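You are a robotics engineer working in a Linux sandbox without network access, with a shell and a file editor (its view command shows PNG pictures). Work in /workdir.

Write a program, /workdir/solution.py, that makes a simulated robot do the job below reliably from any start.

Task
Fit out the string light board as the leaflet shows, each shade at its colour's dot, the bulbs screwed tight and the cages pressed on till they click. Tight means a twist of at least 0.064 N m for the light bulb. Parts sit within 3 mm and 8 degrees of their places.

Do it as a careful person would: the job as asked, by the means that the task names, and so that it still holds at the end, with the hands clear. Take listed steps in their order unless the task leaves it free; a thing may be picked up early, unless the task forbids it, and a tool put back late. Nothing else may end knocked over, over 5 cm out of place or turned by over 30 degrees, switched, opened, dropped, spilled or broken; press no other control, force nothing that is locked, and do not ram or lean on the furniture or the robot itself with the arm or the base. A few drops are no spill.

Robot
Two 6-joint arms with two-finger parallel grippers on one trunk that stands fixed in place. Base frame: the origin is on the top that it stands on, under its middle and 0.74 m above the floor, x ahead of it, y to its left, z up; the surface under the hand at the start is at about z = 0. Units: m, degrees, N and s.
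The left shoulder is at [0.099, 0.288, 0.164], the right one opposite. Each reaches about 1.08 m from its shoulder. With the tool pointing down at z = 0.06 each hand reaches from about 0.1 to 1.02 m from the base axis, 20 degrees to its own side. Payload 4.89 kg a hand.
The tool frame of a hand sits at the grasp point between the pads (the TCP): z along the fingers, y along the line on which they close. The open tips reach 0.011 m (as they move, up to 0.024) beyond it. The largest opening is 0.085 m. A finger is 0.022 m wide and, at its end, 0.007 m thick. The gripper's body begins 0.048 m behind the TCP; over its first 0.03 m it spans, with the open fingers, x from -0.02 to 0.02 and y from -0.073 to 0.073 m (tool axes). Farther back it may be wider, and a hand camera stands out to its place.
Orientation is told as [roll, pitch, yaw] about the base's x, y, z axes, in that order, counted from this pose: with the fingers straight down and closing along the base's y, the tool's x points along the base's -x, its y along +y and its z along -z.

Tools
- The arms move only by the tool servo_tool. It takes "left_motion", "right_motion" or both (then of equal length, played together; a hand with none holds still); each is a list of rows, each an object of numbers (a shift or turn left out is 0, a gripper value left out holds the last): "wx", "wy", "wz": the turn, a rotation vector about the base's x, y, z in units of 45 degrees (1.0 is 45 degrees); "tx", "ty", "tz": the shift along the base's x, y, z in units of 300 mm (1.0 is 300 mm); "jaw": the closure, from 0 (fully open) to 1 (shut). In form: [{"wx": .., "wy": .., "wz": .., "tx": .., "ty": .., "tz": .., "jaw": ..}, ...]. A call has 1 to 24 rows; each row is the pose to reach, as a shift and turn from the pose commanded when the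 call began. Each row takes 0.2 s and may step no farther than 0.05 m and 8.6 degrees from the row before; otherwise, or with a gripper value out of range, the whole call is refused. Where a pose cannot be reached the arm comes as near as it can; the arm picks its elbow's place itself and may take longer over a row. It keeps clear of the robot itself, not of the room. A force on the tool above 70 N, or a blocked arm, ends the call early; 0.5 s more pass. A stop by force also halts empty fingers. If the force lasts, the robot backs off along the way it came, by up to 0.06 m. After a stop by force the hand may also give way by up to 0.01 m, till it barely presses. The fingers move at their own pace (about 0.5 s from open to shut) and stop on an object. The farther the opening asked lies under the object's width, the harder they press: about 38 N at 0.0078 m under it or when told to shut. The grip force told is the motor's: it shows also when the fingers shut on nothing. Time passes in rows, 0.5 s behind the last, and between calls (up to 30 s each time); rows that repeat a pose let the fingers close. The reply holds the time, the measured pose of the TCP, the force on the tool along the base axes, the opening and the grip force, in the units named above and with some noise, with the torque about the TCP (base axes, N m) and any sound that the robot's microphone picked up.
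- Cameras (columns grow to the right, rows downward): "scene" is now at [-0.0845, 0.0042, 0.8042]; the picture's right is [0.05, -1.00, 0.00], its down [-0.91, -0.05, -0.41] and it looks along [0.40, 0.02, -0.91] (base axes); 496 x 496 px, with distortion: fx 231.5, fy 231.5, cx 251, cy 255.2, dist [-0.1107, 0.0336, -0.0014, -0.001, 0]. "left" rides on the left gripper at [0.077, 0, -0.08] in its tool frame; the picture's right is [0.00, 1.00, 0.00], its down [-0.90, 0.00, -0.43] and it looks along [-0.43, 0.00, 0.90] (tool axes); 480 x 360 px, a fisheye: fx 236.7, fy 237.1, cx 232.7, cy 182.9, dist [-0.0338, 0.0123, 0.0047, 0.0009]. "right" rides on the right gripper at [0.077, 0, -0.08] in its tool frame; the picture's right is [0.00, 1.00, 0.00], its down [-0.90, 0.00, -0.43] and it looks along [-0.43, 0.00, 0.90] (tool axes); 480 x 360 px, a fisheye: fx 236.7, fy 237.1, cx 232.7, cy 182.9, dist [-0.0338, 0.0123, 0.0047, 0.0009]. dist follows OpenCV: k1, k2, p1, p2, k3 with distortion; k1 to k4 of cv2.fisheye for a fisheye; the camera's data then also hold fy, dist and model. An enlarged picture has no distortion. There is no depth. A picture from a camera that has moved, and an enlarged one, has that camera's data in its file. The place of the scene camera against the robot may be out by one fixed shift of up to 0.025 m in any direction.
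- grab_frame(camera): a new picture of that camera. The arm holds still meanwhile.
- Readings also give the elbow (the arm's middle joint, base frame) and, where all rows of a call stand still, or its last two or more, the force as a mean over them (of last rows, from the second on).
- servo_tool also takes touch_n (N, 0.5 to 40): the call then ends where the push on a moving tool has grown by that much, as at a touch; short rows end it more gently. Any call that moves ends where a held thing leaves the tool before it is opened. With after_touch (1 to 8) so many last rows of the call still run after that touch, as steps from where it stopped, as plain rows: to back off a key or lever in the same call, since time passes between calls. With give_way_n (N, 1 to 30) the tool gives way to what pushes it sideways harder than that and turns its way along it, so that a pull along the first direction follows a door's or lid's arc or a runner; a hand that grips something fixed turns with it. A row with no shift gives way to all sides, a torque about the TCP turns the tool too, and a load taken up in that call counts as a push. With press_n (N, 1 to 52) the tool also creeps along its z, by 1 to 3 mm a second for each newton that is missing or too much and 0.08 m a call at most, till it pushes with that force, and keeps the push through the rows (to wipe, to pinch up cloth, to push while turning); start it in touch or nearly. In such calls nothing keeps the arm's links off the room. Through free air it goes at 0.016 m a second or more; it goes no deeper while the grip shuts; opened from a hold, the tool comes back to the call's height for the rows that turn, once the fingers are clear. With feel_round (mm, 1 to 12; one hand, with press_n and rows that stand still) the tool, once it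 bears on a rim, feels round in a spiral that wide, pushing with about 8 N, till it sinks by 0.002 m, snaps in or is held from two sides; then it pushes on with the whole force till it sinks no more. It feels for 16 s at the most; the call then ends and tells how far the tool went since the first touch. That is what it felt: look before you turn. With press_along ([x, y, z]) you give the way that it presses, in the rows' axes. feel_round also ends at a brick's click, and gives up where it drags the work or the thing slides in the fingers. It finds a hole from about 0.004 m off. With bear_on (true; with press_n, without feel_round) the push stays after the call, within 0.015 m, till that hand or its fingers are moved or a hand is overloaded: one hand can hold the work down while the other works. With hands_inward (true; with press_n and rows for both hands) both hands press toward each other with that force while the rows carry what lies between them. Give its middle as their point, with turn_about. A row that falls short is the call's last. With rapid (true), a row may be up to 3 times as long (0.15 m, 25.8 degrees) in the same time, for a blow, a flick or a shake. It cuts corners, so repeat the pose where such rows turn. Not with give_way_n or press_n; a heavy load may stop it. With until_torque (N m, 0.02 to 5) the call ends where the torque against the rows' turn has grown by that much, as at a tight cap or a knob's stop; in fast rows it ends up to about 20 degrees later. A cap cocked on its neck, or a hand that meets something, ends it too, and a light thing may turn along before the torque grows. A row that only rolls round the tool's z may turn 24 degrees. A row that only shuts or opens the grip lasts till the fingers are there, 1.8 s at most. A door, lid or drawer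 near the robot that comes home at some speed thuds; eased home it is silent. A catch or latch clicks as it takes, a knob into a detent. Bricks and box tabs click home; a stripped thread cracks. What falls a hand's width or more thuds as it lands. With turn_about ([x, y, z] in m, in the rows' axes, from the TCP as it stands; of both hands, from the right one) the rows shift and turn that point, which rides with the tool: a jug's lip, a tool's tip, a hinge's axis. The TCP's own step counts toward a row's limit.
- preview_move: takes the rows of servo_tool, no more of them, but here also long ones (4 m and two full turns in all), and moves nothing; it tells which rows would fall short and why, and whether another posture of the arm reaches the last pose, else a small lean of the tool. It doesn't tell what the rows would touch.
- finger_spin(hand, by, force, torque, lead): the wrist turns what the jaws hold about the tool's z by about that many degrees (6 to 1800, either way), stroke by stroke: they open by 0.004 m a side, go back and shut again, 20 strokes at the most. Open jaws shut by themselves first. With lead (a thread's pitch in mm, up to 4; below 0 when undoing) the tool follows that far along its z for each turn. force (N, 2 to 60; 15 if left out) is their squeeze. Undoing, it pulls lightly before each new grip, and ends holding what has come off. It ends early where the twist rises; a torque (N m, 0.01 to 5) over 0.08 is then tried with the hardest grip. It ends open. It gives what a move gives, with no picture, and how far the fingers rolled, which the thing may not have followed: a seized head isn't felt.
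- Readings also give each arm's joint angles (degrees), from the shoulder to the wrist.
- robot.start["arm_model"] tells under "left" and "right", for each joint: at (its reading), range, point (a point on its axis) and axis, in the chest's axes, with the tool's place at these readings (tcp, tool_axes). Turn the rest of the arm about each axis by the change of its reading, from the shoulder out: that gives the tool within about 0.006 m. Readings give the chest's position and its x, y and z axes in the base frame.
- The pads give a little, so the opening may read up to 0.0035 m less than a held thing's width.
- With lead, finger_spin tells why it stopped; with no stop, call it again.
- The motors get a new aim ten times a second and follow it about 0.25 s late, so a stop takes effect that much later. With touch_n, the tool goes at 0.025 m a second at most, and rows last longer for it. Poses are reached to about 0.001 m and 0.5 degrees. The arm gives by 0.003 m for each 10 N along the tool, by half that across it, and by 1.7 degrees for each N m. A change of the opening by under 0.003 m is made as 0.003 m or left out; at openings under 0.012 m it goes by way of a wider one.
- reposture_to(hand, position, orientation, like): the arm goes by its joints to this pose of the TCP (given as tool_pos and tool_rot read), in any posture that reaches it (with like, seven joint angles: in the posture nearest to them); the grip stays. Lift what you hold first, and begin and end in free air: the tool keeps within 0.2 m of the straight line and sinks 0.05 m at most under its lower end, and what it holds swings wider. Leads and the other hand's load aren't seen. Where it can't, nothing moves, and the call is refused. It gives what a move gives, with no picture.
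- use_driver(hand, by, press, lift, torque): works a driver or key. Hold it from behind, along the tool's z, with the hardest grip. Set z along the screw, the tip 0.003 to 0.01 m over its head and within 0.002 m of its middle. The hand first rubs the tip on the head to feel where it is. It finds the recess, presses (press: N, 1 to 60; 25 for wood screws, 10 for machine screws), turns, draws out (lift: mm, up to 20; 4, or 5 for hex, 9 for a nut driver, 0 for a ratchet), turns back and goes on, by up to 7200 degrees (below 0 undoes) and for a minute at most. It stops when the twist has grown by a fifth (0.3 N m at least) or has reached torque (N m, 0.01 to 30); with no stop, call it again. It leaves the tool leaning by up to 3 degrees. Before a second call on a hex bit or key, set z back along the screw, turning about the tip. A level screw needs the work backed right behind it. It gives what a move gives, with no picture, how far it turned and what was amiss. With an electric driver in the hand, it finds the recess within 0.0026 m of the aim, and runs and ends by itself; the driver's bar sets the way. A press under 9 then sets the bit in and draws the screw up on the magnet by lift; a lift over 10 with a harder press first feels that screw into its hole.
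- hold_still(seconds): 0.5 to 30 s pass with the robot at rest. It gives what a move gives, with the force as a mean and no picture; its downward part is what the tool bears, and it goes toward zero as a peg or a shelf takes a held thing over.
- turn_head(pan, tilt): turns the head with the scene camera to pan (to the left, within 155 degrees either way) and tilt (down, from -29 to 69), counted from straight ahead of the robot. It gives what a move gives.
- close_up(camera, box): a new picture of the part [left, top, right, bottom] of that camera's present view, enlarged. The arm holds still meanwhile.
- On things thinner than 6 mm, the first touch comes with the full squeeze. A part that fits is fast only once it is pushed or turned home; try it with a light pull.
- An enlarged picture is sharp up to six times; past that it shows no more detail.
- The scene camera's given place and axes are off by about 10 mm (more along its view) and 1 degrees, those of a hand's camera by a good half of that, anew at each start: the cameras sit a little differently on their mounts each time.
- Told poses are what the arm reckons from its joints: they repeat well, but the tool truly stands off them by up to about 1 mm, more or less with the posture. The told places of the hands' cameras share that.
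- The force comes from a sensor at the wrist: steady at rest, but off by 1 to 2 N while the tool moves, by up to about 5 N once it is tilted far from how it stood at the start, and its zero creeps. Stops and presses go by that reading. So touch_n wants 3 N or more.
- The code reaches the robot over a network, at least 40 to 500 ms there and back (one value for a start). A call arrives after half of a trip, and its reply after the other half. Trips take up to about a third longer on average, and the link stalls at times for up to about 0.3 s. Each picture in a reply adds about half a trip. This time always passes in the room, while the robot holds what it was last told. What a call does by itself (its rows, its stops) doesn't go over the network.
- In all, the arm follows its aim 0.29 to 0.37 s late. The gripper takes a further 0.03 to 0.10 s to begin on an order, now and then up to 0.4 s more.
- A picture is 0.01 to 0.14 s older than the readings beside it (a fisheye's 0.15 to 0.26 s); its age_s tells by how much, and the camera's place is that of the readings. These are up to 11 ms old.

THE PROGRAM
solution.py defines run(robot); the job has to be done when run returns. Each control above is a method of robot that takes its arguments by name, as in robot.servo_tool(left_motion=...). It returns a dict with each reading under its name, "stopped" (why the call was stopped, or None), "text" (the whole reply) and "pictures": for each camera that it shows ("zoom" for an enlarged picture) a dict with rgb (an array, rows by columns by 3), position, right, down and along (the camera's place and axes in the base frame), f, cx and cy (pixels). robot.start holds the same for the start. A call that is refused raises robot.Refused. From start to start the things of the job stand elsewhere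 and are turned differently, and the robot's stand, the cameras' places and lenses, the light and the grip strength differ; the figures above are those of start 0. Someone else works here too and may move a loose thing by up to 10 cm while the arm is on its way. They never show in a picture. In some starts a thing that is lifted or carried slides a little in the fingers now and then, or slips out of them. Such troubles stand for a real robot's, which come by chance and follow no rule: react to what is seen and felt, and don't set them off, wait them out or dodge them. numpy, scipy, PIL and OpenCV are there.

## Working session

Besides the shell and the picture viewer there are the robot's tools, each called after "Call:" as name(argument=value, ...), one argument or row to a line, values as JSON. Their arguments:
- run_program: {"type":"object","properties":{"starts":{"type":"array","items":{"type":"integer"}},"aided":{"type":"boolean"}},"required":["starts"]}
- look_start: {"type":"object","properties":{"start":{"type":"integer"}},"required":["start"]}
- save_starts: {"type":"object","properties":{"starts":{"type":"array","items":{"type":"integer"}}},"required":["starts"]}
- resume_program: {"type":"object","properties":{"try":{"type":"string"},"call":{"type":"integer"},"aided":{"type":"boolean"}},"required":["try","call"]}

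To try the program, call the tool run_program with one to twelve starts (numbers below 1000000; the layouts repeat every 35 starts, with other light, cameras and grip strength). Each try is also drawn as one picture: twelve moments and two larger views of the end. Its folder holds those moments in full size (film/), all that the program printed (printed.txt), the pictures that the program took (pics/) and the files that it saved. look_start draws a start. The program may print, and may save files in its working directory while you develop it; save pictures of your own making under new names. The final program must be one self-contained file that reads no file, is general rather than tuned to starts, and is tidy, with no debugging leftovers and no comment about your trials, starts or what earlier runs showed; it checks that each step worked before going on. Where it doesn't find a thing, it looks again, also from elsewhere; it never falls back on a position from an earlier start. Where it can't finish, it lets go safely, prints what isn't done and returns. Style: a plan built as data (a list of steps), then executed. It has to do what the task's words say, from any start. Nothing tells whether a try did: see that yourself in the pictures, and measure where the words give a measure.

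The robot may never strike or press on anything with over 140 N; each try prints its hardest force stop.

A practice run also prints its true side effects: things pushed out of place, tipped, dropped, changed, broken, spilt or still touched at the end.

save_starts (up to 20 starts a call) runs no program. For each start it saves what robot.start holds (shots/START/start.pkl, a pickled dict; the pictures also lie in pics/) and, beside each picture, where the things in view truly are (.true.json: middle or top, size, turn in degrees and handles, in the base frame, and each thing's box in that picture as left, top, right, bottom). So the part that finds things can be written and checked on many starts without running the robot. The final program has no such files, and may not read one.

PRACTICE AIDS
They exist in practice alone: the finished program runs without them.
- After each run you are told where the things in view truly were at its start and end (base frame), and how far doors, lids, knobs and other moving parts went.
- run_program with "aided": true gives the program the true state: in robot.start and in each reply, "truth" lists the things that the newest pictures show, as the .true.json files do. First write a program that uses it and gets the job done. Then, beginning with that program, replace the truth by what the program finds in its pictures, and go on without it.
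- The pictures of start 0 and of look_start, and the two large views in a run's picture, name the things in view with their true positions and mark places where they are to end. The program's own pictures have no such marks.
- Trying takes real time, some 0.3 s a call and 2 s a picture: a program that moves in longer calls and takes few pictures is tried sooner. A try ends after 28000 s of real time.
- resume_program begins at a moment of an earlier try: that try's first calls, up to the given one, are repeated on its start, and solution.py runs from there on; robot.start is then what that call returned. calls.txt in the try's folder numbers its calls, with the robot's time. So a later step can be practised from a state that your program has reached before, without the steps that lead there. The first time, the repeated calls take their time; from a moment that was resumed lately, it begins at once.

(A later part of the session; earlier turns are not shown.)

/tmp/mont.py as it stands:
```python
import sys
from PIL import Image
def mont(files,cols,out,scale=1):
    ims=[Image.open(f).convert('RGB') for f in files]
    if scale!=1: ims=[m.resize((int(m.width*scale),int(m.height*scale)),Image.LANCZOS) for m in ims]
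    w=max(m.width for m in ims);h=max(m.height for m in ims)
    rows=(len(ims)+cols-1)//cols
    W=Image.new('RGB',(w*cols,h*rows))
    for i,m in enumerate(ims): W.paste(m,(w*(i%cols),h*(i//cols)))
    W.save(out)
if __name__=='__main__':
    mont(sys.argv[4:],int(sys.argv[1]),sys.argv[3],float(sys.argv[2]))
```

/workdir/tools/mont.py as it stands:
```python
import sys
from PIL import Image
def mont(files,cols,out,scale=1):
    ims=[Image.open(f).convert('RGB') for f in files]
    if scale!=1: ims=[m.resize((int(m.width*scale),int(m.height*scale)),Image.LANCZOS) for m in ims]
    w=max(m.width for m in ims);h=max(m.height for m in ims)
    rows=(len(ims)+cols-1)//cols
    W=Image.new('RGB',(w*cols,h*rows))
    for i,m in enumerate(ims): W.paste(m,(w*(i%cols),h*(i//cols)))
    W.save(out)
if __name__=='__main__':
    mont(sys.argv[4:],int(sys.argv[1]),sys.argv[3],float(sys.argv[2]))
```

Call:
run_program(
  starts=[0,2,4,7,9],
  aided=true,
)

```text
start 0: the program ran to its end; ended at 176 s after 129 calls; force stops 0; side effects: none; picture: runs/014_start0/film.png
truly, at the start (base frame, m): light board middle [0.338, 0.057, 0.031], turned -91.0 degrees; sealing ring middle [0.199, 0.174, 0.004], turned -112.0 degrees; red shade middle [0.198, -0.208, 0.009], turned -7.0 degrees; sealing ring middle [0.103, 0.125, 0.004], turned 17.0 degrees; yellow shade middle [0.142, 0.256, 0.009], turned 106.0 degrees; sealing ring middle [0.233, 0.102, 0.004], turned -74.0 degrees; green shade middle [0.203, 0.369, 0.009], turned 36.0 degrees; sealing ring middle [0.103, 0.061, 0.004], turned -142.0 degrees; blue shade middle [0.218, -0.053, 0.009], turned 46.0 degrees; sealing ring middle [0.14, -0.003, 0.004], turned -78.0 degrees; pink shade middle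 [0.292, 0.47, 0.009], turned -51.0 degrees; light bulb middle [0.441, 0.149, 0.044], turned -92.0 degrees; bulb cage middle [0.315, 0.335, 0.038], turned -90.0 degrees; light bulb middle [0.439, 0.091, 0.044], turned -92.0 degrees; bulb cage middle [0.457, 0.383, 0.025], turned 37.0 degrees; light bulb middle [0.437, 0.033, 0.044], turned -92.0 degrees
truly, at the end (base frame, m): light board middle [0.338, 0.057, 0.031], turned -91.0 degrees; sealing ring middle [0.199, 0.174, 0.004], turned -112.0 degrees; red shade middle [0.198, -0.208, 0.009], turned -7.0 degrees; sealing ring middle [0.103, 0.125, 0.004], turned 17.0 degrees; yellow shade middle [0.142, 0.256, 0.009], turned 106.0 degrees; sealing ring middle [0.229, 0.093, 0.004], turned -67.0 degrees; green shade middle [0.203, 0.369, 0.009], turned 36.0 degrees; sealing ring middle [0.103, 0.061, 0.004], turned -142.0 degrees; blue shade middle [0.218, -0.053, 0.009], turned 46.0 degrees; sealing ring middle [0.14, -0.003, 0.004], turned -78.0 degrees; pink shade middle [0.292, 0.47, 0.009], turned -51.0 degrees; light bulb middle [0.441, 0.149, 0.044], turned -92.0 degrees; bulb cage middle [0.315, 0.335, 0.038], turned -90.0 degrees; light bulb middle [0.439, 0.091, 0.044], turned -92.0 degrees; bulb cage middle [0.457, 0.383, 0.025], turned 37.0 degrees; light bulb middle [0.437, 0.033, 0.044], turned -92.0 degrees

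start 2: the program ran to its end; ended at 202 s after 127 calls; force stops 0; side effects: none; picture: runs/014_start2/film.png
truly, at the start (base frame, m): light board middle [0.37, -0.07, 0.031], turned -90.0 degrees; sealing ring middle [0.103, -0.017, 0.004], turned -71.0 degrees; red shade middle [0.23, -0.425, 0.009], turned 158.0 degrees; sealing ring middle [0.194, -0.031, 0.004], turned -128.0 degrees; yellow shade middle [0.207, 0.159, 0.009], turned 95.0 degrees; sealing ring middle [0.27, -0.033, 0.004], turned 141.0 degrees; green shade middle [0.254, 0.236, 0.009], turned -87.0 degrees; sealing ring middle [0.274, -0.13, 0.004], turned 16.0 degrees; blue shade middle [0.24, -0.275, 0.009], turned -110.0 degrees; sealing ring middle [0.182, -0.118, 0.004], turned -82.0 degrees; pink shade middle [0.128, 0.266, 0.009], turned -111.0 degrees; light bulb middle [0.469, 0.101, 0.019], turned 158.0 degrees; bulb cage middle [0.365, 0.235, 0.038], turned -90.0 degrees; light bulb middle [0.468, -0.029, 0.044], turned -89.0 degrees; bulb cage middle [0.343, 0.301, 0.025], turned 176.0 degrees; light bulb middle [0.469, -0.087, 0.044], turned -89.0 degrees
truly, at the end (base frame, m): light board middle [0.37, -0.07, 0.031], turned -90.0 degrees; sealing ring middle [0.103, -0.017, 0.004], turned -71.0 degrees; red shade middle [0.23, -0.425, 0.009], turned 158.0 degrees; sealing ring middle [0.194, -0.037, 0.004], turned -112.0 degrees; yellow shade middle [0.207, 0.159, 0.009], turned 95.0 degrees; sealing ring middle [0.27, -0.033, 0.004], turned 141.0 degrees; green shade middle [0.254, 0.236, 0.009], turned -87.0 degrees; sealing ring middle [0.274, -0.13, 0.004], turned 16.0 degrees; blue shade middle [0.24, -0.275, 0.009], turned -110.0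 degrees; sealing ring middle [0.182, -0.118, 0.004], turned -82.0 degrees; pink shade middle [0.128, 0.266, 0.009], turned -111.0 degrees; light bulb middle [0.469, 0.101, 0.019], turned 158.0 degrees; bulb cage middle [0.365, 0.235, 0.038], turned -90.0 degrees; light bulb middle [0.468, -0.029, 0.044], turned -89.0 degrees; bulb cage middle [0.343, 0.301, 0.025], turned 176.0 degrees; light bulb middle [0.469, -0.087, 0.044], turned -89.0 degrees

start 4: the program ran to its end; ended at 178 s after 127 calls; force stops 0; side effects: none; picture: runs/014_start4/film.png
truly, at the start (base frame, m): light board middle [0.357, -0.029, 0.031], turned -91.0 degrees; sealing ring middle [0.099, 0.047, 0.004], turned -99.0 degrees; red shade middle [0.188, -0.369, 0.009], turned 14.0 degrees; sealing ring middle [0.17, 0.075, 0.004], turned -164.0 degrees; yellow shade middle [0.207, 0.198, 0.009], turned -153.0 degrees; sealing ring middle [0.272, 0.089, 0.004], turned -106.0 degrees; green shade middle [0.207, 0.325, 0.009], turned 169.0 degrees; sealing ring middle [0.259, 0.007, 0.004], turned 170.0 degrees; blue shade middle [0.228, -0.234, 0.009], turned 171.0 degrees; sealing ring middle [0.258, -0.054, 0.004], turned -167.0 degrees; pink shade middle [0.385, 0.401, 0.009], turned -35.0 degrees; light bulb middle [0.475, 0.152, 0.044], turned -88.0 degrees; bulb cage middle [0.325, 0.279, 0.025], turned 132.0 degrees; light bulb middle [0.477, 0.094, 0.044], turned -88.0 degrees; bulb cage middle [0.548, 0.361, 0.025], turned 133.0 degrees; light bulb middle [0.479, 0.036, 0.044], turned -88.0 degrees
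truly, at the end (base frame, m): light board middle [0.357, -0.029, 0.031], turned -91.0 degrees; sealing ring middle [0.099, 0.047, 0.004], turned -99.0 degrees; red shade middle [0.188, -0.369, 0.009], turned 14.0 degrees; sealing ring middle [0.17, 0.075, 0.004], turned -164.0 degrees; yellow shade middle [0.207, 0.198, 0.009], turned -153.0 degrees; sealing ring middle [0.272, 0.089, 0.004], turned -106.0 degrees; green shade middle [0.207, 0.325, 0.009], turned 169.0 degrees; sealing ring middle [0.258, 0.01, 0.004], turned 157.0 degrees; blue shade middle [0.228, -0.234, 0.009], turned 171.0 degrees; sealing ring middle [0.258, -0.054, 0.004], turned -167.0 degrees; pink shade middle [0.385, 0.401, 0.009], turned -35.0 degrees; light bulb middle [0.475, 0.152, 0.044], turned -88.0 degrees; bulb cage middle [0.325, 0.279, 0.025], turned 132.0 degrees; light bulb middle [0.477, 0.094, 0.044], turned -88.0 degrees; bulb cage middle [0.548, 0.361, 0.025], turned 133.0 degrees; light bulb middle [0.479, 0.036, 0.044], turned -88.0 degrees

start 7: the program ran to its end; ended at 201 s after 138 calls; force stops 0; side effects: none; picture: runs/014_start7/film.png
truly, at the start (base frame, m): light board middle [0.358, -0.074, 0.031], turned -91.0 degrees; sealing ring middle [0.14, -0.027, 0.004], turned -90.0 degrees; red shade middle [0.268, -0.42, 0.009], turned -141.0 degrees; sealing ring middle [0.208, -0.003, 0.004], turned -93.0 degrees; yellow shade middle [0.23, 0.146, 0.009], turned 175.0 degrees; sealing ring middle [0.262, -0.112, 0.004], turned -143.0 degrees; green shade middle [0.136, 0.27, 0.009], turned -78.0 degrees; sealing ring middle [0.181, -0.094, 0.004], turned 169.0 degrees; blue shade middle [0.247, -0.291, 0.009], turned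 172.0 degrees; sealing ring middle [0.231, -0.202, 0.004], turned -32.0 degrees; pink shade middle [0.201, 0.362, 0.009], turned -77.0 degrees; light bulb middle [0.449, 0.057, 0.044], turned -81.0 degrees; bulb cage middle [0.293, 0.26, 0.025], turned -40.0 degrees; light bulb middle [0.458, -0.001, 0.044], turned -81.0 degrees; bulb cage middle [0.419, 0.246, 0.025], turned 94.0 degrees; light bulb middle [0.466, -0.058, 0.044], turned -81.0 degrees
truly, at the end (base frame, m): light board middle [0.358, -0.074, 0.031], turned -91.0 degrees; sealing ring middle [0.14, -0.027, 0.004], turned -90.0 degrees; red shade middle [0.268, -0.42, 0.009], turned -141.0 degrees; sealing ring middle [0.209, 0.0, 0.004], turned -125.0 degrees; yellow shade middle [0.23, 0.146, 0.009], turned 175.0 degrees; sealing ring middle [0.262, -0.112, 0.004], turned -143.0 degrees; green shade middle [0.136, 0.27, 0.009], turned -78.0 degrees; sealing ring middle [0.181, -0.094, 0.004], turned 169.0 degrees; blue shade middle [0.247, -0.291, 0.009], turned 172.0 degrees; sealing ring middle [0.231, -0.202, 0.004], turned -32.0 degrees; pink shade middle [0.201, 0.362, 0.009], turned -77.0 degrees; light bulb middle [0.449, 0.057, 0.044], turned -81.0 degrees; bulb cage middle [0.293, 0.26, 0.025], turned -40.0 degrees; light bulb middle [0.458, -0.001, 0.044], turned -81.0 degrees; bulb cage middle [0.419, 0.246, 0.025], turned 94.0 degrees; light bulb middle [0.466, -0.058, 0.044], turned -81.0 degrees

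start 9: the program ran to its end; ended at 194 s after 129 calls; force stops 0; side effects: none; picture: runs/014_start9/film.png
truly, at the start (base frame, m): light board middle [0.37, -0.07, 0.031], turned -90.0 degrees; sealing ring middle [0.272, 0.081, 0.004], turned 171.0 degrees; red shade middle [0.224, -0.402, 0.009], turned 56.0 degrees; sealing ring middle [0.139, -0.077, 0.004], turned 154.0 degrees; yellow shade middle [0.17, 0.146, 0.009], turned -42.0 degrees; sealing ring middle [0.265, -0.063, 0.004], turned -26.0 degrees; green shade middle [0.299, 0.273, 0.009], turned 178.0 degrees; sealing ring middle [0.265, -0.137, 0.004], turned -95.0 degrees; blue shade middle [0.167, -0.273, 0.009], turned 3.0 degrees; sealing ring middle [0.275, -0.238, 0.004], turned 139.0 degrees; pink shade middle [0.131, 0.302, 0.009], turned 180.0 degrees; light bulb middle [0.47, 0.114, 0.019], turned -1.0 degrees; bulb cage middle [0.39, 0.293, 0.025], turned 45.0 degrees; light bulb middle [0.467, -0.049, 0.044], turned -90.0 degrees; bulb cage middle [0.451, 0.385, 0.025], turned 10.0 degrees; light bulb middle [0.467, -0.107, 0.044], turned -90.0 degrees
truly, at the end (base frame, m): light board middle [0.37, -0.07, 0.031], turned -90.0 degrees; sealing ring middle [0.272, 0.081, 0.004], turned 171.0 degrees; red shade middle [0.224, -0.402, 0.009], turned 56.0 degrees; sealing ring middle [0.139, -0.077, 0.004], turned 154.0 degrees; yellow shade middle [0.17, 0.146, 0.009], turned -42.0 degrees; sealing ring middle [0.265, -0.064, 0.004], turned -23.0 degrees; green shade middle [0.299, 0.273, 0.009], turned 178.0 degrees; sealing ring middle [0.265, -0.137, 0.004], turned -95.0 degrees; blue shade middle [0.167, -0.273, 0.009], turned 3.0 degrees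; sealing ring middle [0.275, -0.238, 0.004], turned 139.0 degrees; pink shade middle [0.131, 0.302, 0.009], turned 180.0 degrees; light bulb middle [0.47, 0.114, 0.019], turned -1.0 degrees; bulb cage middle [0.39, 0.293, 0.025], turned 45.0 degrees; light bulb middle [0.467, -0.049, 0.044], turned -90.0 degrees; bulb cage middle [0.451, 0.385, 0.025], turned 10.0 degrees; light bulb middle [0.467, -0.107, 0.044], turned -90.0 degrees
```

```bash
cd /workdir; for d in runs/014_*; do echo $d; cat $d/log.txt; done
```

```text
runs/014_start0
24.5 34 15 z24.2 w34.3 g0.0 0.1 Fz0.0 | lift 0.1 0.2 0.0 0.0 ring [232 102   4] tilt 0
24.5 32 15 z24.9 w30.8 g1.9 1.2 Fz-0.8 | lift 1.9 0.0 0.1 0.0 ring [232  99   4] tilt 0
24.5 30 15 z24.6 w30.4 g1.3 1.1 Fz0.3 | lift 2.2 0.1 0.0 0.0 ring [231  98   4] tilt 0
24.5 28 15 z24.4 w28.7 g1.9 1.4 Fz1.8 | lift 1.9 0.1 0.1 0.0 ring [230  99   4] tilt 0
24.5 26 15 z24.8 w26.2 g1.3 1.1 Fz1.0 | lift 1.7 1.8 1.6 2.0 | shaken 2.1 w26.2 ring [230  99  19] tilt 2
23.3 34 15 z23.3 w33.9 g0.0 0.0 Fz0.5 | lift 0.1 0.0 0.0 0.0 ring [230  98   4] tilt 0
23.3 32 15 z23.2 w32.5 g1.5 1.4 Fz0.4 | lift 0.8 0.2 0.1 0.0 ring [230  97   4] tilt 0
23.3 30 15 z23.4 w30.8 g1.3 2.3 Fz-0.1 | lift 1.9 0.1 0.2 0.1 ring [229  96   4] tilt 0
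23.3 28 15 z23.5 w29.0 g1.5 1.7 Fz2.6 | lift 1.6 0.0 0.1 0.1 ring [229  96   4] tilt 0
24.5 32 2 z25.0 w32.9 g2.0 1.1 Fz0.2 | lift 0.1 0.1 0.0 0.1 ring [229  95   4] tilt 0
24.5 30 2 z25.0 w30.8 g1.3 2.2 Fz0.0 | lift 0.1 0.1 0.1 0.1 ring [229  94   4] tilt 0
24.5 22 15 z25.0 w22.7 g2.7 2.7 Fz0.3 | lift 2.8 2.3 2.5 2.7 | shaken 3.2 w22.7 ring [229  93  24] tilt 0
runs/014_start2
24.5 34 15 z25.1 w34.5 g1.1 1.0 Fz1.0 | lift 0.7 0.0 0.1 0.0 ring [194 -31   4] tilt 0
24.5 32 15 z25.3 w33.1 g1.3 0.9 Fz0.6 | lift 0.0 0.1 0.1 0.1 ring [194 -32   4] tilt 0
24.5 30 15 z25.0 w30.4 g1.4 0.5 Fz0.4 | lift 0.0 0.0 0.0 0.1 ring [194 -34   4] tilt 0
24.5 28 15 z24.9 w29.3 g1.6 2.4 Fz1.0 | lift 1.3 0.2 0.0 0.1 ring [194 -34   4] tilt 0
24.5 26 15 z25.3 w27.2 g2.5 1.9 Fz0.8 | lift 0.1 0.0 0.0 0.1 ring [193 -33   4] tilt 0
23.3 34 15 z24.0 w34.1 g0.0 0.2 Fz0.2 | lift 0.1 0.0 0.0 0.1 ring [193 -33   4] tilt 0
23.3 32 15 z24.2 w32.4 g0.8 0.7 Fz0.9 | lift 0.7 0.6 0.0 0.1 ring [193 -33   4] tilt 0
23.3 30 15 z24.2 w30.8 g1.8 1.7 Fz0.5 | lift 1.9 0.0 0.1 0.1 ring [194 -33   4] tilt 0
23.3 28 15 z24.4 w28.9 g1.2 1.7 Fz0.0 | lift 1.7 0.1 0.2 0.1 ring [194 -36   4] tilt 0
24.5 32 2 z25.1 w32.8 g1.8 0.0 Fz0.5 | lift 0.0 0.1 0.0 0.1 ring [194 -36   4] tilt 0
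24.5 30 2 z24.8 w30.8 g1.4 1.3 Fz1.2 | lift 0.1 0.1 0.1 0.1 ring [194 -37   4] tilt 0
24.5 22 15 z25.5 w22.7 g2.6 2.8 Fz0.9 | lift 2.2 2.7 2.3 1.7 | shaken 2.8 w22.7 ring [194 -37  24] tilt 0
runs/014_start4
24.5 34 15 z24.9 w35.1 g0.2 0.3 Fz0.9 | lift 0.1 0.0 0.2 0.1 ring [259   7   4] tilt 0
24.5 32 15 z24.5 w32.4 g0.7 1.1 Fz0.3 | lift 1.4 0.0 0.1 0.2 ring [260   8   4] tilt 0
24.5 30 15 z24.6 w30.3 g0.8 1.2 Fz0.2 | lift 0.0 0.1 0.0 0.0 ring [259   8   4] tilt 0
24.5 28 15 z25.0 w29.1 g1.9 2.1 Fz0.5 | lift 0.5 0.1 0.1 0.1 ring [259   8   4] tilt 0
24.5 26 15 z24.7 w26.7 g0.8 1.1 Fz1.1 | lift 1.0 0.0 0.1 0.1 ring [259  11   4] tilt 0
23.3 34 15 z23.2 w33.9 g0.1 0.1 Fz0.2 | lift 0.1 0.1 0.0 0.2 ring [259  11   4] tilt 0
23.3 32 15 z23.3 w32.7 g1.1 2.2 Fz0.0 | lift 1.4 0.1 0.1 0.1 ring [259  11   4] tilt 0
23.3 30 15 z23.9 w30.9 g1.4 1.3 Fz0.0 | lift 1.5 0.1 0.1 0.0 ring [259  10   4] tilt 0
23.3 28 15 z23.6 w28.8 g1.6 1.6 Fz0.2 | lift 1.6 0.1 0.0 0.0 ring [258  10   4] tilt 0
24.5 32 2 z25.0 w32.7 g1.2 0.6 Fz0.9 | lift 0.1 0.1 0.1 0.1 ring [258  10   4] tilt 0
24.5 30 2 z24.6 w30.9 g2.0 1.6 Fz0.5 | lift 0.0 0.1 0.0 0.0 ring [258  10   4] tilt 0
24.5 22 15 z25.7 w22.8 g2.4 3.0 Fz2.7 | lift 2.9 2.4 2.9 2.9 | shaken 2.4 w22.8 ring [258  10  24] tilt 0
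runs/014_start7
24.5 34 15 z24.6 w34.4 g0.3 1.0 Fz0.0 | lift 0.9 1.1 1.5 0.8 | shaken 0.0 w34.4 ring [210  -1   4] tilt 0
24.5 32 15 z25.2 w32.8 g1.3 1.3 Fz0.2 | lift 1.7 0.9 1.4 1.0 | shaken 0.1 w32.4 ring [210  -2   4] tilt 0
24.5 30 15 z24.4 w30.8 g1.0 0.9 Fz0.4 | lift 0.1 0.1 0.2 0.0 ring [209  -1   4] tilt 0
24.5 28 15 z24.7 w28.8 g2.0 1.5 Fz1.3 | lift 0.5 1.4 0.9 1.0 | shaken 1.5 w28.8 ring [209  -1  24] tilt 0
24.5 26 15 z25.6 w26.8 g1.9 2.2 Fz2.0 | lift 1.9 1.9 2.1 1.1 | shaken 2.4 w26.4 ring [209  -1  24] tilt 0
23.3 34 15 z23.2 w35.2 g1.0 0.7 Fz-0.3 | lift 1.2 0.8 1.1 1.5 | shaken 0.1 w34.4 ring [209   0   4] tilt 0
23.3 32 15 z23.6 w32.8 g1.3 1.1 Fz0.2 | lift 1.5 0.0 0.0 0.1 ring [209   0   4] tilt 0
23.3 30 15 z23.5 w28.8 g1.1 1.1 Fz0.6 | lift 1.3 1.3 1.1 1.6 | shaken 1.1 w28.8 ring [209   0  25] tilt 0
23.3 28 15 z24.0 w28.4 g1.3 1.0 Fz0.8 | lift 0.9 1.8 1.1 0.7 | shaken 1.1 w28.4 ring [209   0  25] tilt 0
24.5 32 2 z25.0 w32.8 g0.8 0.4 Fz0.3 | lift 0.0 0.1 0.2 0.0 ring [209   0   4] tilt 0
24.5 30 2 z24.9 w30.8 g1.2 0.7 Fz0.9 | lift 0.1 0.1 0.0 0.1 ring [209   0   4] tilt 0
24.5 22 15 z25.8 w23.6 g3.2 3.6 Fz2.7 | lift 3.5 3.3 3.2 3.6 | shaken 3.6 w23.6 ring [209   0  24] tilt 0
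runs/014_start9
24.5 34 15 z24.8 w34.0 g0.2 0.2 Fz0.7 | lift 0.1 0.0 0.0 0.0 ring [265 -63   4] tilt 0
24.5 32 15 z24.3 w32.4 g0.9 0.6 Fz0.6 | lift 1.1 0.0 0.1 0.1 ring [266 -63   4] tilt 0
24.5 30 15 z24.3 w30.8 g1.6 1.6 Fz0.5 | lift 1.4 0.1 0.2 0.1 ring [266 -63   4] tilt 0
24.5 28 15 z24.6 w27.2 g1.5 1.3 Fz0.1 | lift 0.0 0.1 0.1 0.1 ring [265 -64   4] tilt 0
24.5 26 15 z25.3 w26.8 g1.9 1.7 Fz1.9 | lift 1.5 1.4 1.8 1.6 | shaken 1.7 w26.8 ring [265 -64  25] tilt 0
23.3 34 15 z23.4 w34.4 g0.1 0.1 Fz0.4 | lift 0.1 0.1 0.0 0.0 ring [265 -64   4] tilt 0
23.3 32 15 z23.3 w32.0 g1.0 1.6 Fz-0.2 | lift 1.1 0.0 0.0 0.1 ring [265 -64   4] tilt 0
23.3 30 15 z23.7 w31.2 g2.0 2.0 Fz0.2 | lift 0.5 0.0 0.2 0.0 ring [265 -64   4] tilt 0
23.3 28 15 z23.4 w29.2 g2.1 1.6 Fz0.3 | lift 2.8 0.0 0.0 0.1 ring [265 -64   4] tilt 0
24.5 32 2 z25.1 w32.8 g1.7 2.1 Fz0.6 | lift 0.1 0.1 0.0 0.1 ring [265 -64   4] tilt 0
24.5 30 2 z24.5 w30.8 g1.4 1.4 Fz0.3 | lift 0.1 0.0 0.0 0.0 ring [265 -64   4] tilt 0
24.5 22 15 z24.6 w23.2 g2.3 2.5 Fz0.7 | lift 2.3 2.5 2.1 2.5 | shaken 2.5 w23.2 ring [265 -64  25] tilt 0
```

```bash
cd /workdir; python3 tools/mont.py 3 0.8 /tmp/m.png $(for s in 0 2 4 7 9; do ls runs/014_start$s/pics/*zoom.png | tail -1; done) $(ls runs/014_start7/pics/*zoom.png | sed -n 4p); ls runs/014_start7/pics/ | tail -3; cat $(ls runs/014_start7/pics/*zoom.json | tail -1) | head -c 700
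```

```text
152_zoom.png
164_zoom.json
164_zoom.png
{"position": [0.1318, 0.0003, 0.1254], "right": [0.0026, 1.0, 0.003], "down": [0.9025, -0.0036, 0.4307], "along": [0.4307, 0.0016, -0.9025], "f": 574.9, "cx": 232.6, "cy": 143.0, "age_s": 0.258}
```

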